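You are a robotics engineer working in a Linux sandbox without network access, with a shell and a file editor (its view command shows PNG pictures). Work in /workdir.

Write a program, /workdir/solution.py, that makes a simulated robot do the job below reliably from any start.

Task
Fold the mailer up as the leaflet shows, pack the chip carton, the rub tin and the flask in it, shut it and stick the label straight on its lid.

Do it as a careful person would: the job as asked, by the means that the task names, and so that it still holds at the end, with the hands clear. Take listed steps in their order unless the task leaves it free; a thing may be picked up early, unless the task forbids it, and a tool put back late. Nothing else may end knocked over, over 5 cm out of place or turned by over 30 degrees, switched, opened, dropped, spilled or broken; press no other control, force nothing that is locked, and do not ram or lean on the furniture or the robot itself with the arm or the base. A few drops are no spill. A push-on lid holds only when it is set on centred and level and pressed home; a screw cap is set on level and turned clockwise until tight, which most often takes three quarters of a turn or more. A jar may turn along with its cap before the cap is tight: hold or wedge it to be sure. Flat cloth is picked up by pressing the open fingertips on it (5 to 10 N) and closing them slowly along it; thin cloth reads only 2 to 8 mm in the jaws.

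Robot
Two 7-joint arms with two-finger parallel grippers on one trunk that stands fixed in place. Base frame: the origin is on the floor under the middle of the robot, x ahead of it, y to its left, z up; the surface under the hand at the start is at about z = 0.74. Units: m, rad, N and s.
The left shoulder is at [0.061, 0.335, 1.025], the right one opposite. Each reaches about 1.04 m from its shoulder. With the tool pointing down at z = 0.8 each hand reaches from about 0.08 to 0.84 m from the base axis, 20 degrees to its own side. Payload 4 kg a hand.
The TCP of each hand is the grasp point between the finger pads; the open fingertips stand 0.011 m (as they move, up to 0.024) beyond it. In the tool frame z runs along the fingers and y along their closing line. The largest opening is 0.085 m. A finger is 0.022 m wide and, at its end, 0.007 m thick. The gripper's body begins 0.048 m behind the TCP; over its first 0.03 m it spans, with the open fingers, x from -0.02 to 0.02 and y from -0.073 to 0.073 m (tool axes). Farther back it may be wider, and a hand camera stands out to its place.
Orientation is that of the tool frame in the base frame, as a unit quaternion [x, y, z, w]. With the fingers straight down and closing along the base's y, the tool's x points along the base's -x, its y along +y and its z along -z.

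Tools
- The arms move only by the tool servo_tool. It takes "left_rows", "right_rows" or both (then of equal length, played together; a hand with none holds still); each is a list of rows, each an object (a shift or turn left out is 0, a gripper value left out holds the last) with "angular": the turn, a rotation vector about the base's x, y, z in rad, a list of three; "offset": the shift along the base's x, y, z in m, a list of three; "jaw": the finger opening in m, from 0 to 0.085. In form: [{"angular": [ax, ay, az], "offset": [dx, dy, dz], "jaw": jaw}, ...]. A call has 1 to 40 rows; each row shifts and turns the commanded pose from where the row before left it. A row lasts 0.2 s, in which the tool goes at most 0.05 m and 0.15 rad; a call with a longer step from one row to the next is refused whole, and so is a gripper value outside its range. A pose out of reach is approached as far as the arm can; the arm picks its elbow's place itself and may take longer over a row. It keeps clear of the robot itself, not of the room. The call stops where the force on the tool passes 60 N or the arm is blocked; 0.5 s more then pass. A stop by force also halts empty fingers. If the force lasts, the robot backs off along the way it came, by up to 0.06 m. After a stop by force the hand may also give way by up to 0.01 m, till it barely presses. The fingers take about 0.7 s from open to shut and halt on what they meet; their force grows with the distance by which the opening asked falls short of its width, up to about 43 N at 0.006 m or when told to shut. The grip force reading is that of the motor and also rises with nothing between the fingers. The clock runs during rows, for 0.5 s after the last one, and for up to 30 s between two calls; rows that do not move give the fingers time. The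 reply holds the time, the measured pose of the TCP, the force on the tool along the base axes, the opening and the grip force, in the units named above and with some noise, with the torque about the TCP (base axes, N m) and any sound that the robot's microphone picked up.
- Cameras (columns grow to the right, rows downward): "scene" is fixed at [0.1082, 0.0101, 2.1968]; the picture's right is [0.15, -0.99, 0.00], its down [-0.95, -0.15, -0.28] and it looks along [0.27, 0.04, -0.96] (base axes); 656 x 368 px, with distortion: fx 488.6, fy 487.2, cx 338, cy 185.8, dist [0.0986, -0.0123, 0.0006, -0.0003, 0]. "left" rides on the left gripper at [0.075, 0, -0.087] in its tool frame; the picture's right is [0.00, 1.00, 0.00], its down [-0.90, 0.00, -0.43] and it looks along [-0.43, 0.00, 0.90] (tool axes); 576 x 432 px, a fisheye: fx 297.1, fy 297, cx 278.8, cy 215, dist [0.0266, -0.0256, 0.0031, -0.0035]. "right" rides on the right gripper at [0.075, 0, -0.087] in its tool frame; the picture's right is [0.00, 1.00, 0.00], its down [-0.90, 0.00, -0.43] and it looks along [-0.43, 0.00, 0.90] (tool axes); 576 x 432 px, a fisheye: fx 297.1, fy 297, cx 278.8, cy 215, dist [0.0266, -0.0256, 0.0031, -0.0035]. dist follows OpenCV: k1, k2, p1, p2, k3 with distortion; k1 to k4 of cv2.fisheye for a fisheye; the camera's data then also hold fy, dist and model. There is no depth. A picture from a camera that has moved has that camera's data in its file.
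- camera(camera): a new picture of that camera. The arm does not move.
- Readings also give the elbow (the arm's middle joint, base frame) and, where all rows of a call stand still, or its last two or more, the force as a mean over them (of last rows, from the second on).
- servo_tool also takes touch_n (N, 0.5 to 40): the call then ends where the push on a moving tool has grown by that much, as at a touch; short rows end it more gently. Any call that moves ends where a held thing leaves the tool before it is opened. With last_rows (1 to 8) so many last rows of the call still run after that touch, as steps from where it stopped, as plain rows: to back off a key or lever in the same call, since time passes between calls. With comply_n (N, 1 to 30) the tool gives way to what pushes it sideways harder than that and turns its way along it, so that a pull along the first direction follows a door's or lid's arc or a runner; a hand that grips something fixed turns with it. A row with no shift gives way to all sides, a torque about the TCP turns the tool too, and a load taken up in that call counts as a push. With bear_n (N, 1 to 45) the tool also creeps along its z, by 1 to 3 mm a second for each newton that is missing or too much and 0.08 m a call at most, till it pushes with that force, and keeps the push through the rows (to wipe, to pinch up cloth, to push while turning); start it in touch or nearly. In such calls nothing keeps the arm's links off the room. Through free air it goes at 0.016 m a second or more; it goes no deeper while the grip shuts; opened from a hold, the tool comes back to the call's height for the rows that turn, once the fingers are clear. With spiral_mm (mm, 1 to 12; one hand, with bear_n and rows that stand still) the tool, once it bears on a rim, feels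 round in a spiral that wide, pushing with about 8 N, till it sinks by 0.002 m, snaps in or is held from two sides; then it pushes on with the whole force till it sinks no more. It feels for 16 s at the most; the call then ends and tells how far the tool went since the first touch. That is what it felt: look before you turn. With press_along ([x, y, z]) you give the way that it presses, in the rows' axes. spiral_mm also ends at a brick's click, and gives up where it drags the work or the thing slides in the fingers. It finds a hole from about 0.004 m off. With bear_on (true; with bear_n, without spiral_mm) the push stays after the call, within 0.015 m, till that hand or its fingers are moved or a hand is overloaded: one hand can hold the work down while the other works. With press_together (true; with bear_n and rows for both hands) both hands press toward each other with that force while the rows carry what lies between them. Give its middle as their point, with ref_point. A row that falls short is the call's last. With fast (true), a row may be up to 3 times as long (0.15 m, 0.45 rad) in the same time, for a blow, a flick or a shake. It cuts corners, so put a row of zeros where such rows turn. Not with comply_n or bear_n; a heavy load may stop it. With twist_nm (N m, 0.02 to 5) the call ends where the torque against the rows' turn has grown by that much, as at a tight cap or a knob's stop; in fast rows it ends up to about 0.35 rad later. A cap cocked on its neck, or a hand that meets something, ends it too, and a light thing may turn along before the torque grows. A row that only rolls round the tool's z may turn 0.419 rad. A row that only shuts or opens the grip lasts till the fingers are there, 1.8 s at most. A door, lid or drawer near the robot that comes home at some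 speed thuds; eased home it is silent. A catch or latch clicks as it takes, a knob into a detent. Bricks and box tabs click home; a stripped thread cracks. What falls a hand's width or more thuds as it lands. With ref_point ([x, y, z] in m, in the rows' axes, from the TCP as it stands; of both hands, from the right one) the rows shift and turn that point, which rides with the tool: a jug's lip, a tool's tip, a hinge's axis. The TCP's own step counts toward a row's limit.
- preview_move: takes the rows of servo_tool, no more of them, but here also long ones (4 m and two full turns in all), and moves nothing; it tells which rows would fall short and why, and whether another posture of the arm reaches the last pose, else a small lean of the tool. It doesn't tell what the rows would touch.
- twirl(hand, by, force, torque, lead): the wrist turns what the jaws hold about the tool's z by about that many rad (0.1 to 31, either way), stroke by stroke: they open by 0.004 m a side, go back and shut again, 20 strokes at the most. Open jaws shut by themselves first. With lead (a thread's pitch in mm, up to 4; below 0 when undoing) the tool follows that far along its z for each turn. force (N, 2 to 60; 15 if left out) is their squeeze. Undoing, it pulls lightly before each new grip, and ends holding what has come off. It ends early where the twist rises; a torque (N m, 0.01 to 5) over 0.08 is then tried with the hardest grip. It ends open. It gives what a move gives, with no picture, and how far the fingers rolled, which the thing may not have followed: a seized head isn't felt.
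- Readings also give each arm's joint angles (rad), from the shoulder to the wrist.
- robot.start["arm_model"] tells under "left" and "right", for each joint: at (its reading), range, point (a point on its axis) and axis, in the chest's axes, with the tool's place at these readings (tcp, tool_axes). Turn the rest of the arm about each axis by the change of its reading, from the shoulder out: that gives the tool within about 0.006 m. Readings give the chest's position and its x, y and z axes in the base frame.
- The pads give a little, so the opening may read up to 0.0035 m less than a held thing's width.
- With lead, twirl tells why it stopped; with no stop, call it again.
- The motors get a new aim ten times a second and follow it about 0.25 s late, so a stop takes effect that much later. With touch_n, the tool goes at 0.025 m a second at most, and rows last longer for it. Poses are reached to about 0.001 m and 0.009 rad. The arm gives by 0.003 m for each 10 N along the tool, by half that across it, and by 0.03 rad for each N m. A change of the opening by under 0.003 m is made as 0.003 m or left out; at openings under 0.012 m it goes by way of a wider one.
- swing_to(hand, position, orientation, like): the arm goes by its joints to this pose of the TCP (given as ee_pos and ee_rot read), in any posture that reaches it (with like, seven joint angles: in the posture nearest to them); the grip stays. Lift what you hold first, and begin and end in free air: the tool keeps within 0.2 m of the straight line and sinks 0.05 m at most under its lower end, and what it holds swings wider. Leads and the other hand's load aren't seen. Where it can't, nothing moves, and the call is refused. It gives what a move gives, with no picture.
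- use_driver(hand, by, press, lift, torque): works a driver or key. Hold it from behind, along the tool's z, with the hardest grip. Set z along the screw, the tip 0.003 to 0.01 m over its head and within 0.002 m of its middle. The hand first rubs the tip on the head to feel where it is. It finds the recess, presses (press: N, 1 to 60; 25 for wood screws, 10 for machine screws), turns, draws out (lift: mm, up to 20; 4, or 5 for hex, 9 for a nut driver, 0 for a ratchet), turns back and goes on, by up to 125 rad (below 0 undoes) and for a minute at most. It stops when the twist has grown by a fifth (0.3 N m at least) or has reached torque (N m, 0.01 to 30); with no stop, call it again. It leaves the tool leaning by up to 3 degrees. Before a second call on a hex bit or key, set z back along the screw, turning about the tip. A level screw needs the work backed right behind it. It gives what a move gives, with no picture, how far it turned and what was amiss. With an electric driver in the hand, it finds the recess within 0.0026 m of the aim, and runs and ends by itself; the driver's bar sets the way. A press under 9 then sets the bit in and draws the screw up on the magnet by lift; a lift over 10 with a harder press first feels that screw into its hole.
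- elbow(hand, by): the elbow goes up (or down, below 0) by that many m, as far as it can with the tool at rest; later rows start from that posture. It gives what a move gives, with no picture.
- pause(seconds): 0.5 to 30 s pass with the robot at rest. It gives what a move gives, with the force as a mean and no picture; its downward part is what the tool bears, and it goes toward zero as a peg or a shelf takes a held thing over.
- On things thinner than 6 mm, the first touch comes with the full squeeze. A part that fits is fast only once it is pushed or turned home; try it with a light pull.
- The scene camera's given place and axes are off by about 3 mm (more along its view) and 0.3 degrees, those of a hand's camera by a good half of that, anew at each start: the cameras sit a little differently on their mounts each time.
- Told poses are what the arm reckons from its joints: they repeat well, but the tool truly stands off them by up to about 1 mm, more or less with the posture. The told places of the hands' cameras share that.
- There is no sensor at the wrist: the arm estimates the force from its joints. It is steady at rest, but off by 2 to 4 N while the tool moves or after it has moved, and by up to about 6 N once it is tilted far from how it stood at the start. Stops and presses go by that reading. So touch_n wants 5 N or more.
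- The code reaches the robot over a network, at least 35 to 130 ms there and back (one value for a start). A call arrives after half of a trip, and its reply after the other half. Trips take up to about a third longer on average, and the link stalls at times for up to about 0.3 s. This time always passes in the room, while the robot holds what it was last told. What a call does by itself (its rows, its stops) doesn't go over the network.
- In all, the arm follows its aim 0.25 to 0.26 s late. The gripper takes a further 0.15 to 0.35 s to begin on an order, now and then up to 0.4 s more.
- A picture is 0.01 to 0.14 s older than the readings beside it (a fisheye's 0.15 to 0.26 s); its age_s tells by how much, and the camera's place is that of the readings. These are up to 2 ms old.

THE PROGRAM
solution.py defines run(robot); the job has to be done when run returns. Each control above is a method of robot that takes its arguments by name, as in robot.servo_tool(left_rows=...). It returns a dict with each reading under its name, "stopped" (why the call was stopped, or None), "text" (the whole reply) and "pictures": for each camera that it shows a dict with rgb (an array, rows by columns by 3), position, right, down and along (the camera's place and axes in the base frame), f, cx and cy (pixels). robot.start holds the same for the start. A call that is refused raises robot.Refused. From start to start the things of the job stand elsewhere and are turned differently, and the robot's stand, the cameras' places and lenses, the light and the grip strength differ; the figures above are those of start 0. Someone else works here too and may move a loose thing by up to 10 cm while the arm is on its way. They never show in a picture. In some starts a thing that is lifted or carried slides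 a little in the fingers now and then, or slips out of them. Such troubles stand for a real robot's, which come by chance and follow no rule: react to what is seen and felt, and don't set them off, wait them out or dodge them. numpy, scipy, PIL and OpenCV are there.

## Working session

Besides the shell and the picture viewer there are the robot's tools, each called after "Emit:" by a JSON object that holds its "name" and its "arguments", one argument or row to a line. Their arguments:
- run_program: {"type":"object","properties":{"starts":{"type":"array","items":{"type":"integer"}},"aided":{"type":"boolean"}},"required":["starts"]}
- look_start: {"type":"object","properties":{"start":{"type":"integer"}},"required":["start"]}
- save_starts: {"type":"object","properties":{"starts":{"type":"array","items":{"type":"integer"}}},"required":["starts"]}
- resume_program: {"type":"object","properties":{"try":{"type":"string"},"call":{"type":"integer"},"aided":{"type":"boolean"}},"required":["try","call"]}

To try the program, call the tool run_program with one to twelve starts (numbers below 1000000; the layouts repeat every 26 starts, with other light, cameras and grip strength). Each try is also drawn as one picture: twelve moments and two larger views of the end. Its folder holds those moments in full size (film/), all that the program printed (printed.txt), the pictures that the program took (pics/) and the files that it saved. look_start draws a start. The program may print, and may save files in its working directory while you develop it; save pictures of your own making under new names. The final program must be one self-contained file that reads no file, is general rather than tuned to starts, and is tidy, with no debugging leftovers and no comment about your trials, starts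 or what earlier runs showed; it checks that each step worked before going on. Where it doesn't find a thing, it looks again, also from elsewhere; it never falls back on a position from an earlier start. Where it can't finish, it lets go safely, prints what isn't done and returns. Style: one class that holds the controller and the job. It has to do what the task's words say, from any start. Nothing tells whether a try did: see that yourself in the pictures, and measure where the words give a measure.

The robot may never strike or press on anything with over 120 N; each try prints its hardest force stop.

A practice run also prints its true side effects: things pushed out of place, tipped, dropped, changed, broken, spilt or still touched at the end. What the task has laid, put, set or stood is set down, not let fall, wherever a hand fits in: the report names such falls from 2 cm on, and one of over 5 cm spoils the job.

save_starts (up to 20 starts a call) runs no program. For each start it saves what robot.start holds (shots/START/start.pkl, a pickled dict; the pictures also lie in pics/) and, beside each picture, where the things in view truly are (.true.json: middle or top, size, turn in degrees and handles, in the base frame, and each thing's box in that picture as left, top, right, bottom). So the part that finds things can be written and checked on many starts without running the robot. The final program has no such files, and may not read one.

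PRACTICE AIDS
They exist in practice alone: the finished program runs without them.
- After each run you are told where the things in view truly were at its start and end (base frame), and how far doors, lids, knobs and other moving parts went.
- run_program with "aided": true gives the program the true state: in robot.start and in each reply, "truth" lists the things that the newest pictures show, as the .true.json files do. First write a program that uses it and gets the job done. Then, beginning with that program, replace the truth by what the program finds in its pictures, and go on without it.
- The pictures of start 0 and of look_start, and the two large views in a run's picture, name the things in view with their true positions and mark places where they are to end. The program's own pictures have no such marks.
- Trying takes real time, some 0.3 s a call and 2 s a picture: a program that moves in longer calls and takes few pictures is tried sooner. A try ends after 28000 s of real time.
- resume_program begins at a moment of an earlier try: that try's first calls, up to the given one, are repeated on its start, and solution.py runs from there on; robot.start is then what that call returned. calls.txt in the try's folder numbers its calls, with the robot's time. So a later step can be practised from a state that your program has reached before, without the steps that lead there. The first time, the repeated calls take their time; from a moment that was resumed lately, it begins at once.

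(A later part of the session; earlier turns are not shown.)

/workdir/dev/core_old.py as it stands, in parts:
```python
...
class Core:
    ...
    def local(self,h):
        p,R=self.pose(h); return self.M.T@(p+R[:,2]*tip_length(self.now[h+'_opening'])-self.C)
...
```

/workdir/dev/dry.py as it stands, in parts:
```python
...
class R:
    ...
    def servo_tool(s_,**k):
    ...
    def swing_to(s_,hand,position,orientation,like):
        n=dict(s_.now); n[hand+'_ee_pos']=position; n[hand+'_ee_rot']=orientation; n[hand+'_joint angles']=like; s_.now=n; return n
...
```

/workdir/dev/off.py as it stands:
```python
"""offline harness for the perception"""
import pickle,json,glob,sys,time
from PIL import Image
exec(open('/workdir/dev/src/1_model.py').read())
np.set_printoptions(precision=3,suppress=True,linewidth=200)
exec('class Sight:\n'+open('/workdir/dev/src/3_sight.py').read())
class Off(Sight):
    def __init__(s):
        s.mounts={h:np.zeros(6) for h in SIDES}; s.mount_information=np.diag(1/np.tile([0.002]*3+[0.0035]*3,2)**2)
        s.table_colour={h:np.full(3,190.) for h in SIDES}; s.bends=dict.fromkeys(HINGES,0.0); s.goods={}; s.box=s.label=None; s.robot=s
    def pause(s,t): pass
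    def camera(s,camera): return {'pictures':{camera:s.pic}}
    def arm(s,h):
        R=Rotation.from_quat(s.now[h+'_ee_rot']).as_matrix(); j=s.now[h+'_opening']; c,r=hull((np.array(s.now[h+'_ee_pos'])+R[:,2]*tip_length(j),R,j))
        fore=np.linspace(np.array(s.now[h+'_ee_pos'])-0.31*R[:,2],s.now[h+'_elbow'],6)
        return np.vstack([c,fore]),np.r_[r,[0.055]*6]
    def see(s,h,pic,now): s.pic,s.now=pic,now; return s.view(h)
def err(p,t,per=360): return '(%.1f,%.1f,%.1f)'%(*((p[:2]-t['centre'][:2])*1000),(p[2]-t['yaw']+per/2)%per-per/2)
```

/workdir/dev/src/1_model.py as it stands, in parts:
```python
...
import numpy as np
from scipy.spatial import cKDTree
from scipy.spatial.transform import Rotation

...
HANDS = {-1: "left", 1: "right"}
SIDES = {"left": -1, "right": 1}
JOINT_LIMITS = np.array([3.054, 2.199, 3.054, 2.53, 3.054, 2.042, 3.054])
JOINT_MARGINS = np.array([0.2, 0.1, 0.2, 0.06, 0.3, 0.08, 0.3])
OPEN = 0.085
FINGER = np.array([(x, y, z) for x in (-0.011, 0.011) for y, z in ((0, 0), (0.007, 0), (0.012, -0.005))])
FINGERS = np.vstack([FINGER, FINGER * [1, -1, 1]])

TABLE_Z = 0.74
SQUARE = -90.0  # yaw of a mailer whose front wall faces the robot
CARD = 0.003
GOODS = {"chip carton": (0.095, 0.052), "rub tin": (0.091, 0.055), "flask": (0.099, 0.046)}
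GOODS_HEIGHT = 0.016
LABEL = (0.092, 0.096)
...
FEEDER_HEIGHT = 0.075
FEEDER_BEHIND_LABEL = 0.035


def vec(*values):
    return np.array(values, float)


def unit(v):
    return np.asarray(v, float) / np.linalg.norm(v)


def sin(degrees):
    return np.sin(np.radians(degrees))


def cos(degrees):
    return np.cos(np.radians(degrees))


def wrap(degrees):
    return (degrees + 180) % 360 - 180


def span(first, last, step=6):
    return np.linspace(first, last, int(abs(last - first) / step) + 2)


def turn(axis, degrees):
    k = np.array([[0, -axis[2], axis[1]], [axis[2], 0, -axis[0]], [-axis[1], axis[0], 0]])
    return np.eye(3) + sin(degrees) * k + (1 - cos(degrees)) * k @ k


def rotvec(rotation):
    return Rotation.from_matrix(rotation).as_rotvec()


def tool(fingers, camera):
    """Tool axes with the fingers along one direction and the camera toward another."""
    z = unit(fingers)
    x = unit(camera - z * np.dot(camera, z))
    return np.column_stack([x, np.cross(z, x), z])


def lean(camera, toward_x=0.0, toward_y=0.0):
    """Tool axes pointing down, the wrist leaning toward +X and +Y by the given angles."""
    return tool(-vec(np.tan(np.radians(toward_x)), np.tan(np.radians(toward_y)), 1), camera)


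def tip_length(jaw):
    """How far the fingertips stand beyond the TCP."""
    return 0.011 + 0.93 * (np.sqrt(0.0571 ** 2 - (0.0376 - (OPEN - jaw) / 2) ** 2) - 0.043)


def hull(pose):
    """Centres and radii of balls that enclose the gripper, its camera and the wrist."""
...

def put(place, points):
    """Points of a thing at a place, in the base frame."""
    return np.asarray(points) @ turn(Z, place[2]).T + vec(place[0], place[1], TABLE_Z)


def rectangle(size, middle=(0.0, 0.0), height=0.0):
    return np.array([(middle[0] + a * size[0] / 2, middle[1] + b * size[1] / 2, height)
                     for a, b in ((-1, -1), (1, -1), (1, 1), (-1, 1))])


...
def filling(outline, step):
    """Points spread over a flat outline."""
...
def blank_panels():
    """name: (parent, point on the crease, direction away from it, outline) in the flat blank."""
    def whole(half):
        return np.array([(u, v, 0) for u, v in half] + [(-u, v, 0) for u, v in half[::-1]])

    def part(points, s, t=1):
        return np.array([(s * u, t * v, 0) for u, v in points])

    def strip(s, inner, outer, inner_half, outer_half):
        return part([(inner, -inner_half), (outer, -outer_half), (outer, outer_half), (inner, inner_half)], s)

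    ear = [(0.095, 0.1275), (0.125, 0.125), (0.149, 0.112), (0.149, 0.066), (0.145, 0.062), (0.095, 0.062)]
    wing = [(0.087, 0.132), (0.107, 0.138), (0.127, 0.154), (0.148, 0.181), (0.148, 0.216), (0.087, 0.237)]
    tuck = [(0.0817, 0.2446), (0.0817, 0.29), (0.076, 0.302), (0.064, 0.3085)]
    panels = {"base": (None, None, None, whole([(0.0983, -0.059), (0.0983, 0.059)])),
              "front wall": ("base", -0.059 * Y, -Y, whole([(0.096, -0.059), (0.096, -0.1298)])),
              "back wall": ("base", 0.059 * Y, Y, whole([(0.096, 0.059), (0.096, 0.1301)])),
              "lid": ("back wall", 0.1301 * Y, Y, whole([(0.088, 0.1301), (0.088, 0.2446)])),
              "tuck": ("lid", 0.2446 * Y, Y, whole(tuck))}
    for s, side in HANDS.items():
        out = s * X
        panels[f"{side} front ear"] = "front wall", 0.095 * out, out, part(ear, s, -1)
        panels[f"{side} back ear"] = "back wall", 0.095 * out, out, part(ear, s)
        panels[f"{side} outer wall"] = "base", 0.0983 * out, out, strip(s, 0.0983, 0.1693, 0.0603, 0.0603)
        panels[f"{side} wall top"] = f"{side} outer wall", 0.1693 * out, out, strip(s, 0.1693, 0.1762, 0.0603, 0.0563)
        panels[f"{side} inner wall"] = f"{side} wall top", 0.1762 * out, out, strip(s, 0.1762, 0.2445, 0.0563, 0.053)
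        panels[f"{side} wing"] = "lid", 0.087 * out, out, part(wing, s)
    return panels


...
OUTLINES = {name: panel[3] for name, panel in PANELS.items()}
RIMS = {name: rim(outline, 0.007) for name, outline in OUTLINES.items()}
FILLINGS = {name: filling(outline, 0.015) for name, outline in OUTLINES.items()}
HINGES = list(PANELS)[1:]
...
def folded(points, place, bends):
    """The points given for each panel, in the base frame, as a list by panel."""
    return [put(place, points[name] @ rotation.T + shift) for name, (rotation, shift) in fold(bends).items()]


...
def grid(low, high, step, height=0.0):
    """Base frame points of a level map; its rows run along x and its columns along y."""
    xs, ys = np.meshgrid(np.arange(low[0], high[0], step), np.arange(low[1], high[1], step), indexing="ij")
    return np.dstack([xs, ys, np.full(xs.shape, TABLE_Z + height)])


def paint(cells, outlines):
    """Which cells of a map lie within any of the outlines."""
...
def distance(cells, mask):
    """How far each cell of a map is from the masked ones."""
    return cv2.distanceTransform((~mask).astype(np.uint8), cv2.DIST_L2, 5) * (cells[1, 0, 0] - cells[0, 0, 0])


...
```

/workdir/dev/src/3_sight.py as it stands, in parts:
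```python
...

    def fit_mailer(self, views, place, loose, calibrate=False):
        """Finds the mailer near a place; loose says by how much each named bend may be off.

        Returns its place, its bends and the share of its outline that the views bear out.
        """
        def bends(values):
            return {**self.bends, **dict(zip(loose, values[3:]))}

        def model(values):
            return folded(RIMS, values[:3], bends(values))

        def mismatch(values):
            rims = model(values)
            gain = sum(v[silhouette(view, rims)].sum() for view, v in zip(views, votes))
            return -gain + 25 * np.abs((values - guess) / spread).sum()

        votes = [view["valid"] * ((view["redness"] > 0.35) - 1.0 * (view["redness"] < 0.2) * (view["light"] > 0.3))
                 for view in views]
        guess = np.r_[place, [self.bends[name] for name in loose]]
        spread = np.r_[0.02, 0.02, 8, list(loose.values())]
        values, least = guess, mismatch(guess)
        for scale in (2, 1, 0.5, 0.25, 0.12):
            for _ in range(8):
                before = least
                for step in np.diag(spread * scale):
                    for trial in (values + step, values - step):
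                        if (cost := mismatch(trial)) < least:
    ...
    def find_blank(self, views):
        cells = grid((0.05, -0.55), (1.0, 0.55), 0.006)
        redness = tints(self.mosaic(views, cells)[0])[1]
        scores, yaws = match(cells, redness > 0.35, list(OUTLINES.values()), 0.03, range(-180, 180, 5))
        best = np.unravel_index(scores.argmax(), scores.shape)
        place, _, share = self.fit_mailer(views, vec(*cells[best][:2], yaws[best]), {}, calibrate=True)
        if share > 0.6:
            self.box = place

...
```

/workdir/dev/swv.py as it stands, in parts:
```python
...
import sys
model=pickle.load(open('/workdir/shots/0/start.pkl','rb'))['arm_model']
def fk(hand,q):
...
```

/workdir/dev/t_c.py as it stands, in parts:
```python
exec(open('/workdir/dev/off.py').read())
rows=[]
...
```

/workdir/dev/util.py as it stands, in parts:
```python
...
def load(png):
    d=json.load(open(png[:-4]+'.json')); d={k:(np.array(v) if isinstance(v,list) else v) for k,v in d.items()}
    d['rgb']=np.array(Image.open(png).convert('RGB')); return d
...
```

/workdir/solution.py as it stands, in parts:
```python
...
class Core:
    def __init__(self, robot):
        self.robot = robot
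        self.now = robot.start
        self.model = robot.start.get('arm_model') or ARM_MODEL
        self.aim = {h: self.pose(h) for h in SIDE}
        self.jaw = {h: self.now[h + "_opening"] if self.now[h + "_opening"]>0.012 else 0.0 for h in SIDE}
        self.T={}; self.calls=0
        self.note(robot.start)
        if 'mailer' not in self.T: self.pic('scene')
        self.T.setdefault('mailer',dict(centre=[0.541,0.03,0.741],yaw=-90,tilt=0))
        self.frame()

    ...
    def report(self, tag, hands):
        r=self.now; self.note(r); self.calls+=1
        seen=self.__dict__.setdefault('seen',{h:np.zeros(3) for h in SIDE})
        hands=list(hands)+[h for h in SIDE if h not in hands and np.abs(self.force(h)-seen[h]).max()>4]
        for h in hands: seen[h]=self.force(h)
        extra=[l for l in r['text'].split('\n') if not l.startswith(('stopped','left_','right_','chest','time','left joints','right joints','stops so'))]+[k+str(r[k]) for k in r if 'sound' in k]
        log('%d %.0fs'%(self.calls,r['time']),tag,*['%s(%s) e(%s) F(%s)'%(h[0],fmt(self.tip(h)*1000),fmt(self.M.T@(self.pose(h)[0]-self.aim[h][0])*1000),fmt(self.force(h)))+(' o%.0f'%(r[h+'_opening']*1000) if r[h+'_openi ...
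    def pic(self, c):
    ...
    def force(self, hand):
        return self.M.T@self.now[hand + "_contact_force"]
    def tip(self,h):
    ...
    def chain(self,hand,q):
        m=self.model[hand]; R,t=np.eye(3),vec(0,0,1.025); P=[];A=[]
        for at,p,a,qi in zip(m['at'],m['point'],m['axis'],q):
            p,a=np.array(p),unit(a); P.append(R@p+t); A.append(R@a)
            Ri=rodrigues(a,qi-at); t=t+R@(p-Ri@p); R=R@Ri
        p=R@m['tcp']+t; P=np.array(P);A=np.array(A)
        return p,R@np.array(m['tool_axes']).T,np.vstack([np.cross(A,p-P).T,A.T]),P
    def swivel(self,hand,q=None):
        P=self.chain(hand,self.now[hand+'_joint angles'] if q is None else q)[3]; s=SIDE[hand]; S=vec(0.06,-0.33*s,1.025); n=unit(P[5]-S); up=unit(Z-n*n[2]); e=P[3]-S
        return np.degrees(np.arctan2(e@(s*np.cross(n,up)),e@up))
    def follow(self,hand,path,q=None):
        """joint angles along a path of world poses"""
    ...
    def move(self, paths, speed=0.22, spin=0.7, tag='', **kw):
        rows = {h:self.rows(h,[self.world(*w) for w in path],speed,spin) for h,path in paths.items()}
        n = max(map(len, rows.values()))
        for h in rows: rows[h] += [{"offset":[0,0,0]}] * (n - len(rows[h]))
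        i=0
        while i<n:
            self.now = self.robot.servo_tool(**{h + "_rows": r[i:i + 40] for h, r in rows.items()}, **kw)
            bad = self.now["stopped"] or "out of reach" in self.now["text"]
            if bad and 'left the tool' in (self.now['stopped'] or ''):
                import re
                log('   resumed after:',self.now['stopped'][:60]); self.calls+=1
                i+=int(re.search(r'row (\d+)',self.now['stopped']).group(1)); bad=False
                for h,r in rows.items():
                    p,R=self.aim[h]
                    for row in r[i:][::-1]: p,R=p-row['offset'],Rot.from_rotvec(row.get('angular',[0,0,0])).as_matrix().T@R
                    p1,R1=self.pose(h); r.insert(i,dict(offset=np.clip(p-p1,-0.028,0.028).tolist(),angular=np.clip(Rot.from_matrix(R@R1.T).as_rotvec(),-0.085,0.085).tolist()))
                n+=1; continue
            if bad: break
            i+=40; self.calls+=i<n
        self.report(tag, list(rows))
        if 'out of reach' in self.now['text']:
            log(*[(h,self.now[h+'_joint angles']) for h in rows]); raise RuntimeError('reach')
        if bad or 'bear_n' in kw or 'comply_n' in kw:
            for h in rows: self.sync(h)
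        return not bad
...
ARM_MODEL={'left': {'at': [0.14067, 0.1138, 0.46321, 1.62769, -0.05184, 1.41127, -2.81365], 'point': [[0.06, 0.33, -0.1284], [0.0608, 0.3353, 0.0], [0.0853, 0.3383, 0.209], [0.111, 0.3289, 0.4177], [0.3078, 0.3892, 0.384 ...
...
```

```bash
cd /workdir/dev/src
python - <<'E'
s=open('1_model.py').read()
s=s.replace("from scipy.spatial import cKDTree\n","from scipy.spatial.distance import cdist\n")
s=s.replace('''def put(place''','''def shoulder(hand):
    return vec(0.06, -0.33 * SIDES[hand], 1.025)


def posture(hand, position, axes, swivel):
    """Joint angles that reach a TCP pose with the elbow swivelled outward from the top, if any do."""
    s, upper, fore = SIDES[hand], 0.4208, 0.3143
    wrist = position - WRIST * axes[:, 2] - shoulder(hand)
    reach, along = np.linalg.norm(wrist), unit(wrist)
    if not 0.2 < reach < upper + fore - 0.004:
        return None
    up = unit(Z - along * along[2])
    foot = (upper ** 2 - fore ** 2 + reach ** 2) / (2 * reach)
    elbow = foot * along + np.sqrt(upper ** 2 - foot ** 2) * (cos(swivel) * up + sin(swivel) * s * np.cross(along, up))
    angles, frame = [], np.eye(3)
    for link in (elbow, wrist - elbow, axes[:, 2]):
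        x, y, z = frame.T @ unit(link)
        angles += [np.arctan2(y, x), np.arccos(np.clip(z, -1, 1))]
        frame = frame @ Rotation.from_euler("ZY", angles[-2:]).as_matrix()
    x, y, _ = frame.T @ -axes[:, 0]
    return np.r_[angles, np.arctan2(y, x)] * [s, 1, -s, 1, -s, 1, -s]


def put(place''')
s=s.replace('OPEN = 0.085\n','OPEN = 0.085\nWRIST = 0.3096  # from the TCP back to the wrist\n')
s=s.replace('''def rectangle(''','''def local(place, points):
    """Points of the base frame, as seen from a thing at a place."""
    return (points - vec(place[0], place[1], TABLE_Z)) @ turn(Z, place[2])


def rectangle(''')
open('1_model.py','w').write(s)
E
cat > 2_motion.py <<'E'


class MailerPacker:
    """The controller and the job."""

    def __init__(self, robot):
        self.robot = robot
        self.now = robot.start
        self.sounds = ""
        self.frame = np.zeros(3)
        self.aim = {hand: self.measured(hand) for hand in SIDES}
        self.jaw = {hand: self.now[hand + "_opening"] for hand in SIDES}
        self.task = dict.fromkeys(SIDES)  # what each hand presses or holds
        self.mounts = {hand: np.zeros(6) for hand in SIDES}
        self.mount_information = np.diag(np.tile([0.002] * 3 + [0.0035] * 3, 2) ** -2.0)
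        self.table_colour = {hand: np.full(3, 190.0) for hand in SIDES}
        self.front = self.left = self.back = None
        self.box = self.label = None
        self.goods = {}
        self.bends = dict.fromkeys(HINGES, 0.0)
        self.loose = set()  # hinges whose bend has to be measured

    # The arms' state, in the working frame unless the base frame is named

    def measured(self, hand):
        """The TCP's position and axes in the base frame."""
        return np.array(self.now[hand + "_ee_pos"]), Rotation.from_quat(self.now[hand + "_ee_rot"]).as_matrix()

    def to_base(self, pose):
        """The TCP's position and axes in the base frame for a hand pose."""
        tip, axes, jaw = pose
        return put(self.frame, tip - axes[:, 2] * tip_length(jaw)), turn(Z, self.frame[2]) @ axes

    def from_base(self, position, axes, jaw):
        return local(self.frame, position + axes[:, 2] * tip_length(jaw)), turn(Z, -self.frame[2]) @ axes, jaw

    def here(self, hand):
        return self.from_base(*self.aim[hand], self.jaw[hand])

    def tip(self, hand):
        return self.from_base(*self.measured(hand), min(self.now[hand + "_opening"], OPEN))[0]

    def force(self, hand):
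        return turn(Z, -self.frame[2]) @ self.now[hand + "_contact_force"]

    def arm(self, hand):
        """Balls round a hand and its forearm, in the base frame."""
        position, axes = self.measured(hand)
        centres, radii = hull((position + axes[:, 2] * tip_length(self.jaw[hand]), axes, self.jaw[hand]))
        forearm = np.linspace(position - WRIST * axes[:, 2], self.now[hand + "_elbow"], 6)
        return np.vstack([centres, forearm]), np.r_[radii, [0.055] * 6]

    def kinematics(self, hand, angles):
        """The TCP's position and axes, the Jacobian and the joints' points, in the base frame."""
        model = self.robot.start["arm_model"][hand] if "arm_model" in self.robot.start else ARM_MODEL[hand]
        rotation, shift = np.eye(3), np.array(self.now["chest position"])
        points, axes = [], []
        for zero, point, axis, angle in zip(model["at"], model["point"], model["axis"], angles):
            points.append(rotation @ point + shift)
            axes.append(rotation @ axis)
            rotation = rotation @ turn(unit(axis), np.degrees(angle - zero))
            shift = points[-1] - rotation @ point
        position = rotation @ model["tcp"] + shift
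        jacobian = np.hstack([np.cross(axes, position - np.array(points)), axes]).T
        return position, rotation @ np.transpose(model["tool_axes"]), jacobian, points

    def strain(self, hand, path, angles=None):
        """How far following a path would take the arm toward its limits; near zero if it is easy."""
        angles = np.array(self.now[hand + "_joint angles"] if angles is None else angles)
        excess, swivels, bent = np.zeros(7), [], []
        for goal, goal_axes in map(self.to_base, path):
            for _ in range(12):
                position, axes, jacobian, points = self.kinematics(hand, angles)
                error = np.r_[goal - position, rotvec(goal_axes @ axes.T)]
                if abs(error).max() < 0.004:
                    break
                step = jacobian.T @ np.linalg.solve(jacobian @ jacobian.T + 1e-4 * np.eye(6), error)
                angles = angles + step / max(1, abs(step).max() / 0.25)
            along, elbow = unit(points[5] - shoulder(hand)), points[3] - shoulder(hand)
            up = unit(Z - along * along[2])
            swivels.append(np.degrees(np.arctan2(SIDES[hand] * elbow @ np.cross(along, up), elbow @ up)))
            excess = np.maximum(excess, abs(angles) - JOINT_LIMITS + JOINT_MARGINS)
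            bent.append(angles[3])
        return excess.sum() + max(0, 0.3 - min(bent)) + max(0, -22 - min(swivels), max(swivels) - 68) / 60

    # Moving

    def note(self, reply):
        self.now = reply
        self.sounds += " ".join(re.findall("heard:.*", reply["text"]))

    def pause(self, seconds):
        self.note(self.robot.pause(seconds=seconds))

    def sync(self, hand):
        """Takes the aim to be where the hand is."""
        self.aim[hand] = self.measured(hand)[0], self.aim[hand][1]

    def waypoints(self, hand, path, speed, spin):
        """A path cut into steps of one row each, as TCP positions, axes and openings in the base frame."""
        points = [(*self.aim[hand], self.jaw[hand])]
        for pose in path:
            (start, axes, jaw), (goal, goal_axes) = points[-1], self.to_base(pose)
            twist = rotvec(goal_axes @ axes.T)
            rows = int(max(np.linalg.norm(goal - start) / speed, np.linalg.norm(twist) / spin) / 0.2 - 1e-6) + 1
            points += [(start + t * (goal - start), Rotation.from_rotvec(t * twist).as_matrix() @ axes,
                        jaw + t * (pose[2] - jaw)) for t in np.arange(1, rows + 1) / rows]
        return points[1:]

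    def move(self, paths, speed=0.22, spin=0.7, touch=None):
        """Takes hands along paths. Returns whether a touch ended it; any other stop is an error."""
        queues = {hand: self.waypoints(hand, path, speed, spin) for hand, path in paths.items()}
        length = max(map(len, queues.values()))
        queues = {hand: queue + queue[-1:] * (length - len(queue)) for hand, queue in queues.items()}
        done = 0
        while done < length:
            call = {"touch_n": touch} if touch else {}
            for hand, queue in queues.items():
                rows = call[hand + "_rows"] = []
                for position, axes, jaw in queue[done:done + 40]:
                    offset, twist = position - self.aim[hand][0], rotvec(axes @ self.aim[hand][1].T)
                    offset /= max(1, np.linalg.norm(offset) / 0.049)
                    twist /= max(1, np.linalg.norm(twist) / 0.149)
                    rows.append({"offset": offset.tolist(), "angular": twist.tolist(), "jaw": min(max(jaw, 0), OPEN)})
                    self.aim[hand] = (self.aim[hand][0] + offset,
                                      Rotation.from_rotvec(twist).as_matrix() @ self.aim[hand][1])
                    self.jaw[hand] = rows[-1]["jaw"]
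            self.note(self.robot.servo_tool(**call))
            stop = self.now["stopped"] or ("a pose is out of reach" if "out of reach" in self.now["text"] else "")
            if not stop:
                done += 40
                continue
            for hand in SIDES:
                self.aim[hand] = self.measured(hand)
            if "as much as was asked" in stop:
                return True
            if "left the tool" not in stop or any(self.task[hand] in CARRIED for hand in paths):
                raise RuntimeError(stop)
            done += int(re.search(r"row (\d+)", stop).group(1))
            done = min(done, length - 1)
        return False

    def run(self, hand, path, speed=0.22, **options):
        return self.move({hand: path}, speed, **options)

    def shift(self, hand, by, speed=0.22, **options):
        tip, axes, jaw = self.here(hand)
        return self.run(hand, [(tip + by, axes, jaw)], speed, **options)

    def grip(self, hand, jaw):
        self.note(self.robot.servo_tool(**{hand + "_rows": [{"jaw": jaw}]}))
        self.jaw[hand] = jaw

    def swing(self, hand, pose, angles):
        position, axes = self.to_base(pose)
        self.note(self.robot.swing_to(hand=hand, position=position.tolist(), like=angles.tolist(),
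                                      orientation=Rotation.from_matrix(axes).as_quat().tolist()))
        self.aim[hand] = self.measured(hand) if self.now["stopped"] else (position, axes)

    def obstacles(self, hand):
        """Balls round all that a hand has to keep clear of."""
        groups = [self.arm(HANDS[-SIDES[hand]])]
        if self.box is not None:
            groups.append((np.vstack(folded(FILLINGS, self.box, self.bends)), 0.005))
        if self.label is not None:
            top = filling(FEEDER_OUTLINE, 0.02)
            groups.append((put(self.label, np.vstack([top + z * Z for z in (0.03, FEEDER_HEIGHT - 0.012)])), 0.015))
        if self.back is not None:
            wall = [(self.back + 0.04 + 0.2 * z, y, TABLE_Z + z)
                    for y in np.arange(-0.45, 0.7, 0.04) for z in np.arange(0, 0.3, 0.04)]
            groups.append((np.array(wall), 0.035))
        return (local(self.frame, np.vstack([centres for centres, _ in groups])),
                np.concatenate([np.broadcast_to(radii, len(centres)) for centres, radii in groups]))

    @staticmethod
    def crowding(path, obstacles):
        """How close a hand on a path comes to the obstacles; zero if it stays well clear."""
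        total, last = 0, path[0][0]
        for tip, axes, jaw in path:
            for point in np.linspace(last, tip, int(np.linalg.norm(tip - last) / 0.03) + 2)[1:]:
                centres, radii = hull((point, axes, jaw))
                gap = (cdist(centres, obstacles[0]) - radii[:, None] - obstacles[1]).min()
                total += 0.1 * max(0, 1 - gap / 0.02) ** 2
            last = tip
        return total

    def routes(self, hand, start, goal, top):
        """Ways up, across and down, with the wrist rolling either way, and how long each is."""
        across = np.cross(start[1][:, 2], goal[1][:, 2]) + 1e-9
        tilt = np.degrees(np.arctan2(np.linalg.norm(across), start[1][:, 2] @ goal[1][:, 2]))
        left_over = (turn(unit(across), tilt) @ start[1]).T @ goal[1]
        short = np.degrees(np.arctan2(left_over[1, 0], left_over[0, 0]))
        rolls = [short] + [short - 360 * np.sign(short)] * int(abs(short) > 40)
        higher = [] if self.task[hand] in GOODS else [z for z in (0.14, 0.2, 0.28) if z > top + 0.02]
        for height in [top] + higher:
            first, last = (np.r_[pose[0][:2], max(pose[0][2], height)] for pose in (start, goal))
            detours = [0 * Y] + [turn(Z, -self.frame[2]) @ d for d in (-0.09 * X, -0.1 * SIDES[hand] * Y)]
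            for detour in detours:
                length = np.linalg.norm(last - first) + 2 * np.linalg.norm(detour)
                for roll in rolls:
                    steps = int(max(np.hypot(roll, tilt) / 16, length / 0.088)) + 1
                    path = [(first + t * (last - first) + sin(180 * t) * detour,
                             turn(unit(across), t * tilt) @ start[1] @ turn(Z, t * roll), goal[2] if t else start[2])
                            for t in np.linspace(0, 1, steps + 1)]
                    yield [start] + path + [goal], 0.1 * (length + 2 * height) + abs(roll) / 20000

    def best_route(self, hand, start, goal, top, then, angles=None):
        """The clearest and easiest route, and its strain together with the path that is to follow."""
        obstacles = self.obstacles(hand)
        ranked = sorted(((length + self.crowding(path, obstacles), path)
                         for path, length in self.routes(hand, start, goal, top)), key=lambda entry: entry[0])
        least, best = np.inf, None
        for cost, path in ranked[:8]:
            if cost >= least or cost > ranked[0][0] + 0.3:
                break
            strain = self.strain(hand, path + then, angles)
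            if cost + strain < least:
                least, best = cost + strain, (path[1:], strain)
        return best

    def travel(self, hand, goal, top=0.1, then=()):
        """Goes to a pose through free air, in a posture that also suits the path to follow."""
        then = list(then)[::2]
        path, strain = self.best_route(hand, self.here(hand), goal, top, then)
        if strain > 0.05 and self.task[hand] is None:
            spot = local(self.frame, vec(0.42, -0.36 * SIDES[hand], TABLE_Z + 0.3))
            least, choice = strain - 0.04, None
            for swivel in (25, 40, 10, 55, -5):
                for roll in (0, 60, -60):
                    rest = spot, turn(Z, roll) @ tool(-Z, goal[1][:, 0] + 0.001 * X), self.jaw[hand]
                    angles = posture(hand, *self.to_base(rest), swivel)
                    if least > 0.005 and (abs(angles) < JOINT_LIMITS - 0.1).all():
                        trial = self.best_route(hand, rest, goal, top, then, angles)[1]
                        if trial < least:
                            least, choice = trial - 0.01, (rest, angles)
            if choice:
                self.rise(hand, spot)
                self.swing(hand, *choice)
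                path, _ = self.best_route(hand, self.here(hand), goal, top, then)
        self.run(hand, path, 0.12 if self.task[hand] else 0.22)
        if np.linalg.norm(self.measured(hand)[0] - self.aim[hand][0]) > 0.003:
            self.sync(hand)

    def rise(self, hand, spot):
        """Goes up toward a spot as far as the arm's present posture allows."""
        tip, axes, jaw = self.here(hand)
        goals = [(point, rolled, jaw) for point in (spot, np.r_[tip[:2], spot[2]])
                 for rolled in (tool(-Z, axes[:, 0] + 0.001 * X), axes)]
        routes = [self.best_route(hand, (tip, axes, jaw), goal, 0.14, []) for goal in goals]
        self.run(hand, min(routes, key=lambda route: max(route[1], 0.05))[0])

    def bear(self, hand, wanted, zero):
        """Steps the aim until the force on the tool is the wanted one."""
        for _ in range(2):
            lack = wanted - (self.force(hand) - zero)
            if abs(lack).max() < 2.5:
                break
            self.shift(hand, -np.clip(lack * [0.0005, 0.0006, 0.00055], -0.012, 0.012), 0.06)

    def let_go(self, hand):
        """Ends whatever a hand presses or holds, and draws it back."""
        task, self.task[hand] = self.task[hand], None
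        if task == "press":
            _, axes, jaw = self.here(hand)
            self.run(hand, [(self.tip(hand) + rise * Z, axes, jaw) for rise in (0.002, 0.05)])
            self.sync(hand)
        elif task is not None:
            self.grip(hand, min(OPEN, self.now[hand + "_opening"] + (0.014 if task in GOODS else 0.027)))
            self.shift(hand, -0.06 * self.here(hand)[1][:, 2])
E
python - <<'E'
s=open('/workdir/dev/src/1_model.py').read()
s=s.replace('''FEEDER_BEHIND_LABEL = 0.035
''','''FEEDER_BEHIND_LABEL = 0.035
FEEDER_OUTLINE = np.array([(-0.06, -0.048, 0), (0.06, -0.048, 0), (0.06, 0.094, 0), (-0.06, 0.094, 0)])
CARRIED = (*GOODS, "label")
''')
open('/workdir/dev/src/1_model.py','w').write(s)
import pickle
st=pickle.load(open('/workdir/shots/0/start.pkl','rb')); print([k for k in st])
L,T=pickle.load(open('/workdir/runs/054_start1/survey.pkl','rb')); print([k for k in L[0][3]]); print(L[0][3]['text'])
exec(open('/workdir/dev/off.py').read()); c=Off()
for _,h,p,r in L: c.see(h,p,r); print(h,c.table_colour[h])
E
sed -n '/^def run/,$p' /workdir/runs/04[134]_start17/solution.py | grep -v '^def [a-qs-z]' | grep -A7 '^def run' | cut -c1-220
```

```text
['stopped', 'text', 'time', 'left_ee_pos', 'left_ee_rot', 'left_contact_force', 'left_torque', 'left_opening', 'left_gripper_force', 'left_joint angles', 'left_elbow', 'right_ee_pos', 'right_ee_rot', 'right_contact_force', 'right_torque', 'right_opening', 'right_gripper_force', 'right_joint angles', 'right_elbow', 'chest position', 'chest axes', 'pictures', 'arm_model']
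['stopped', 'text', 'time', 'left_ee_pos', 'left_ee_rot', 'left_contact_force', 'left_torque', 'left_opening', 'left_gripper_force', 'left_joint angles', 'left_elbow', 'right_ee_pos', 'right_ee_rot', 'right_contact_force', 'right_torque', 'right_opening', 'right_gripper_force', 'right_joint angles', 'right_elbow', "left joints allow a turn about the tool's z of", 'chest position', 'chest axes']
time: 11.2
left_ee_pos: [0.5196, 0.1705, 1.0605]
left_ee_rot: [-0.706, 0.708, 0.002, -0.001]
left_contact_force: [0.4, 1.2, 0.2]
left_torque: [-0.16, 0.22, -0.01]
left_opening: 0.0851
left_gripper_force: 0.1
left_joint angles: [0.003, 0.49, -0.564, 1.244, 0.257, 1.482, 1.035]
left_elbow: [0.2548, 0.336, 1.3982]
right_ee_pos: [0.5197, -0.3995, 1.0604]
right_ee_rot: [0.708, -0.706, 0.001, 0.0]
right_contact_force: [-1.0, 0.7, -0.6]
right_torque: [0.01, -0.1, 0.02]
right_opening: 0.0851
right_gripper_force: 0.0
right_joint angles: [0.136, 0.384, 0.443, 1.358, -0.164, 1.431, -1.269]
right_elbow: [0.22, -0.3141, 1.414]
left joints allow a turn about the tool's z of: [2.618, -4.538]
chest position: [0.0, 0.0, 1.025]
chest axes: [[1.0, 0.0, 0.0], [0.0, 1.0, 0.0], [0.0, 0.0, 1.0]]
left [187.281 182.969 167.168]
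right [201.625 186.011 162.107]
left [202.694 198.338 180.831]
right [201.976 185.98  162.101]
right [200.328 184.312 159.942]
right [189.575 175.287 152.816]
left [199.046 194.115 177.953]
left [188.469 183.5   166.61 ]
def run(robot):
    c=Core(robot); c.pic('scene'); c.pic('right'); c.frame(); c.jaw['left']=0.0
    c.shift('right',0.06*Z); carry(c,'left',(0.446,0.11),-90); c.pic('scene'); c.frame(); roll_chain(c,1); c.pic('right')
    c.travel('right',(vec(0.24,-0.06,0.15),lean(X),0.0),0.12); unhandle(c,-1); c.travel('left',(vec(-0.24,-0.06,0.15),lean(-X),0.085),0.12);c.pic('scene')
import time, pickle
import numpy as np
import cv2
from scipy.spatial.transform import Rotation as Rot
--
def run(robot):
    c=Core(robot); c.pic('scene'); c.pic('left'); c.frame()
    for i,n in enumerate(('chip carton','rub tin','flask')): log(c.T[n]); pack(c,n,0.016*i)
    c.pic('left'); c.travel('left',(vec(-0.24,-0.06,0.17),lean(-X),0.0),0.12); c.pic('scene'); c.frame()
    pinch_tuck(c,1); c.pic('right'); wing(c,-1); c.pic('left'); c.grip('right',0.03); c.run('right',[tuck_pose(1,0,0.03,0.09)])
    c.pic('scene'); c.frame()
    pinch_tuck(c,-1); c.pic('left'); wing(c,1); c.pic('right'); roll_tuck(c,-1); c.pic('left'); c.pic('scene')
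import time, pickle
--
def run(robot):
    c=Core(robot); c.pic('scene'); c.pic('left'); c.frame()
    handle(c,-1); carry(c,'left',(0.53,0.03),-90); unhandle(c,-1); c.pic('scene'); c.frame()
    c.travel('right',(vec(0.27,-0.1,0.2),lean(X),0.0),0.15)
    c.run('left',[(vec(-0.2,-0.07,0.11),lean(-Y),0.05)])
    for i,n in enumerate(('chip carton','rub tin','flask')): pack(c,n,0.016*i)
    c.pic('left'); c.pic('scene'); c.frame()
    pinch_tuck(c,1); c.pic('right'); wing(c,-1); c.pic('left'); c.grip('right',0.03); c.run('right',[tuck_pose(1,0,0.03,0.09)])
```

```bash
cd /workdir/dev/src
python - <<'E'
s=open('2_motion.py').read()
s=s.replace('''model = self.robot.start["arm_model"][hand] if "arm_model" in self.robot.start else ARM_MODEL[hand]''','''model = self.robot.start["arm_model"][hand]''')
open('2_motion.py','w').write(s)
E
cat > 4_look.py <<'E'

    # Looking round

    def aloft(self, x, y, height, axes, jaw=OPEN):
        """A hand pose that is given by the base frame's x, y and axes."""
        return local(self.frame, vec(x, y, TABLE_Z + height)), turn(Z, -self.frame[2]) @ axes, jaw

    def post(self, hand, near=False):
        """Takes a hand to where it sees the mailer: near it, or aside and out of the other's way."""
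        s = SIDES[hand]
        x = np.clip(self.box[0] - 0.02, 0.38, 0.56)
        axes = turn(Z, SQUARE) @ (lean(turn(Z, 20 * s) @ -Y, 6 * s) if near else lean(s * X, 12 * s))
        pose = self.aloft(x, self.box[1] - s * (0.14 if near else 0.29), 0.2, axes)
        tip, now, jaw = self.here(hand)
        if np.linalg.norm(tip - pose[0]) > 0.025 or abs(now - pose[1]).max() > 0.1 or jaw < OPEN:
            self.travel(hand, pose, 0.14)

    def survey(self):
        """Looks the whole table over with both hands."""
        for hand, y in (("right", -0.4), ("left", 0.42)):
            self.unwind(hand, self.aloft(0.5, y, 0.31, lean(np.sign(y) * Y)))
        views = []
        for x in (0.52, 0.42, 0.6):
            for stations in ((("left", 0.48, Y), ("right", -0.1, Y)), (("right", -0.4, -Y), ("left", 0.17, -Y))):
                for hand, y, camera in stations:
                    self.travel(hand, self.aloft(x, y, 0.31, lean(camera)), 0.25)
                views += [self.view(hand) for hand in SIDES]
            self.find_table(views)
            if self.box is None:
                self.find_blank(views)
            if self.box is not None:
                self.find_goods(views, GOODS)
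                self.find_label(views)
            if self.label is not None and len(self.goods) == len(GOODS):
                break
        if self.box is None:
            raise RuntimeError("the blank isn't to be seen")

    def unwind(self, hand, pose):
        """Swings an arm into an easy posture at a pose."""
        for swivel in (20, 0, 40):
            try:
                return self.swing(hand, pose, posture(hand, *self.to_base(pose), swivel))
            except self.robot.Refused:
                continue
        return self.travel(hand, pose, 0.25)

    def look(self, hand, expected=()):
        """Measures the mailer's place and bends; expected gives the bends that have just been made."""
        expected, other = dict(expected), HANDS[-SIDES[hand]]
        self.loose |= set(expected)
        spreads = {name: 16 if name in expected else 4 for name in HINGES if name in self.loose}
        before, views, fits = dict(self.bends), [], []
        self.bends.update(expected)
        for near, far in ((hand, other), (other, hand)):
            free = [h for h in (far, near) if self.task[h] is None]
            for h in free:
                self.post(h, h == near)
            views += [self.view(h) for h in free]
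            for bends in [{**before, **expected}] + [before] * bool(expected):
                fits.append(self.fit_mailer(views, self.box, bends, spreads, calibrate=not self.loose))
                if fits[-1][2] > 0.85:
                    break
            place, bends, share = max(fits, key=lambda fit: fit[2])
            if share > 0.6:
                self.box, self.bends, self.frame = place, bends, place
                return views
        self.bends = before
        raise RuntimeError("the mailer doesn't look as it should")

    def watch(self, *hands):
        """Checks from where the hands are that nobody has moved the mailer since it was measured."""
        place, _, share = self.fit_mailer([self.view(hand) for hand in hands], self.box, self.bends, {})
        if share > 0.5 and (np.linalg.norm((place - self.box)[:2]) > 0.012 or abs(wrap(place[2] - self.box[2])) > 4):
            self.box = place
            raise RuntimeError("the mailer has been moved")

    def search(self, hand, spots, find):
        """Looks down from one spot after another until find is satisfied."""
        for x, y, camera in spots:
            self.travel(hand, self.aloft(x, y, 0.27, lean(camera)), 0.2)
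            if find([self.view(hand)]):
                return True
        return False
E
cat > 5_table.py <<'E'

    # Making room

    def feeder_edge(self):
        """How far to the left the label feeder reaches."""
        return -0.3 if self.label is None else put(self.label, FEEDER_OUTLINE)[:, 1].max()

    def station(self, room, least=-0.02):
        """Where the mailer is folded, with so much room between its middle and the feeder."""
        return vec(min(max(0.45, self.front + 0.07), self.back - 0.32), max(least, self.feeder_edge() + room), SQUARE)

    def table_map(self):
        return grid((self.front - 0.3, -0.75), (self.back + 0.25, self.left + 0.2), 0.005)

    def footprint(self, name):
        return put(self.goods[name], rectangle(GOODS[name]))

    def blank_course(self, goal):
        """Places by which the flat blank slides to a goal, clear of the feeder and the leaflet."""
        cells = self.table_map()
        fixed = cells[..., 0] > self.back
        if self.label is not None:
            fixed |= paint(cells, [put(self.label, FEEDER_OUTLINE)])
        maps = np.dstack([distance(cells, mask) for mask in
                          [fixed] + [paint(cells, [self.footprint(name)]) for name in self.goods]] + [fixed])
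        points = np.vstack([r[0, ::2] for r in RIMS.values()])
        pivot = 0.055 * Y  # the middle of the circle that the blank turns in
        start, end = (put(place, pivot)[:2] for place in (self.box, goal))
        short = wrap(goal[2] - self.box[2])
        vias = [start, end, (start + end) / 2] + [vec(self.back - x, y) for x in (0.25, 0.285, 0.32)
                                                  for y in np.arange(-0.15, 0.26, 0.04)]
        least, best = np.inf, None
        for via in vias:
            for twist in [short] + [short - 360 * np.sign(short)] * int(abs(short) > 120):
                for early, late in ((0, 1), (0.5, 0.5), (0.25, 0.75)):
                    knots = np.array([np.r_[at, self.box[2] + share * twist]
                                      for at, share in ((start, 0), (via, early), (via, late), (end, 1))])
                    marks = np.r_[0, np.cumsum(np.linalg.norm(np.diff(knots, axis=0) * [1, 1, 0.004], axis=1) + 1e-6)]
                    course = np.column_stack([np.interp(span(0, marks[-1], 0.016), marks, k) for k in knots.T])
                    course[:, :2] -= pivot[1] * np.column_stack([-sin(course[:, 2]), cos(course[:, 2])])
                    swept = np.vstack([put(place, points) for place in course[1:]])
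                    rows, columns = np.round((swept[:, :2] - cells[0, 0, :2]) / 0.005).astype(int).T
                    gaps = maps[rows.clip(0, len(maps) - 1), columns.clip(0, maps.shape[1] - 1)].min(0)
                    cost = (marks[-1] + 100 * max(0, 0.018 - gaps[0]) + 0.3 * np.sum(gaps[1:-1] < 0.025)
                            + 20 * max(0, self.front + 0.065 - course[1:, 0].min()))
                    if cost < least:
                        least, best = cost, course
        return best

    def cage(self, hand, place, corner):
        """The pose of shut fingers that stand on the table in a corner between an ear and a side wall."""
        ahead = put(place, corner * vec(0.162, 0.073, 0)) + WRIST * Z - shoulder(hand)
        tilt = np.degrees(np.arcsin(max(0, np.linalg.norm(ahead) - 0.69) / WRIST))
        axes = turn(unit(np.cross(ahead, Z)), tilt) @ lean(-SIDES[hand] * Y)
        shape = FINGERS @ axes.T
        lowest = shape[:, 2].min()
        shape = shape[shape[:, 2] < lowest + CARD] @ turn(Z, place[2]) * corner
        tip = put(place, corner * (vec(0.1493, 0.0603, 0) + 0.0012 - shape.min(0)))
        return self.aloft(*tip[:2], -0.0005 - lowest, axes, 0.0)

    def cageable(self, place, corner):
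        """Whether the left hand can stand in that corner and the right one opposite."""
        tips = {hand: put(place, -s * corner * vec(0.162, 0.073, 0)) for hand, s in SIDES.items()}
        reaches = [np.linalg.norm(tip + WRIST * Z - shoulder(hand)) for hand, tip in tips.items()]
        return (unit(tips["left"] - tips["right"])[1] > cos(64) and 0.29 < min(reaches) and max(reaches) < 0.8
                and min(tip[0] for tip in tips.values()) > self.front + 0.012)

    def slide_blank(self):
        """Slides the flat blank toward its station between two fingertips, as far as one hold allows."""
        goal = self.station(0.29)
        course = self.blank_course(goal)
        if self.clear_way(course, goal):
            self.look("left")
            course = self.blank_course(goal)
        corners = [vec(u, v, 0) for u in (-1, 1) for v in (-1, 1)]
        runs = [np.cumprod([self.cageable(place, corner) for place in course]).sum() for corner in corners]
        if max(runs) < 2:
            raise RuntimeError("the blank lies out of the hands' reach")
        course, corner = course[:max(runs)], corners[np.argmax(runs)]
        paths = {hand: [self.cage(hand, place, -s * corner) for place in course] for hand, s in SIDES.items()}
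        wide = {hand: (path[0][0] - 0.005 * SIDES[hand] * corner, *path[0][1:]) for hand, path in paths.items()}
        for hand, (tip, axes, jaw) in wide.items():
            self.travel(hand, (tip + 0.06 * Z, axes, jaw), 0.1, paths[hand])
        self.watch(*SIDES)
        self.move({hand: [(tip + 0.008 * Z, axes, jaw)] for hand, (tip, axes, jaw) in wide.items()}, 0.1)
        self.move({hand: [wide[hand], paths[hand][0]] for hand in SIDES}, 0.03)
        self.move(paths, 0.125)
        self.box = vec(*course[-1][:2], wrap(course[-1][2]))
        self.move({hand: [(path[-1][0] + 0.06 * Z, *path[-1][1:])] for hand, path in paths.items()}, 0.1)

    def blank_ready(self):
        off = self.box - self.station(0.29)
        return abs(off[0]) < 0.012 and -0.012 < off[1] < 0.03 and abs(wrap(off[2])) < 4

    def clear_way(self, course, goal):
        """Moves the goods that lie where the blank is to pass or to be folded. Returns whether any did."""
        cells = self.table_map()
        swept = paint(cells, [put(place, outline) for place in course for outline in OUTLINES.values()])
        folding = paint(cells, [put(goal, outline) for outline in OUTLINES.values()])
        needed = (distance(cells, swept) < 0.012) | (distance(cells, folding) < 0.04)
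        blocking = [name for name in self.goods if needed[paint(cells, [self.footprint(name)])].any()]
        for name in sorted(blocking, key=lambda name: -self.goods[name][1]):
            self.post("right")
            self.achieve(f"move the {name} aside", lambda: self.set_aside(name, needed),
                         lambda: not needed[paint(cells, [self.footprint(name)])].any())
        return bool(blocking)

    # Handling the goods

    def grasp(self, name):
        """Tool axes for taking one of the goods, leaning if it lies far off."""
        centre = put(self.goods[name], np.zeros(3))
        along = turn(Z, self.goods[name][2]) @ X
        along *= np.sign(along @ vec(-1, 0.7, 0))
        leans = sorted(((pitch, roll) for pitch in range(-40, 41, 5) for roll in range(-12, 13, 4)),
                       key=lambda angles: abs(angles[0]) + 3 * abs(angles[1]))
        for pitch, roll in leans:
            axes = turn(along, roll) @ turn(np.cross(Z, along), pitch) @ lean(along)
            if np.linalg.norm(centre + 0.06 * Z - (WRIST + 0.012) * axes[:, 2] - shoulder("left")) < 0.715:
                return axes
        raise RuntimeError(f"the {name} lies out of reach")

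    def locate(self, name):
        """Looks for one of the goods from above."""
        x, y = self.goods.get(name, (0.55, 0.35))[:2]
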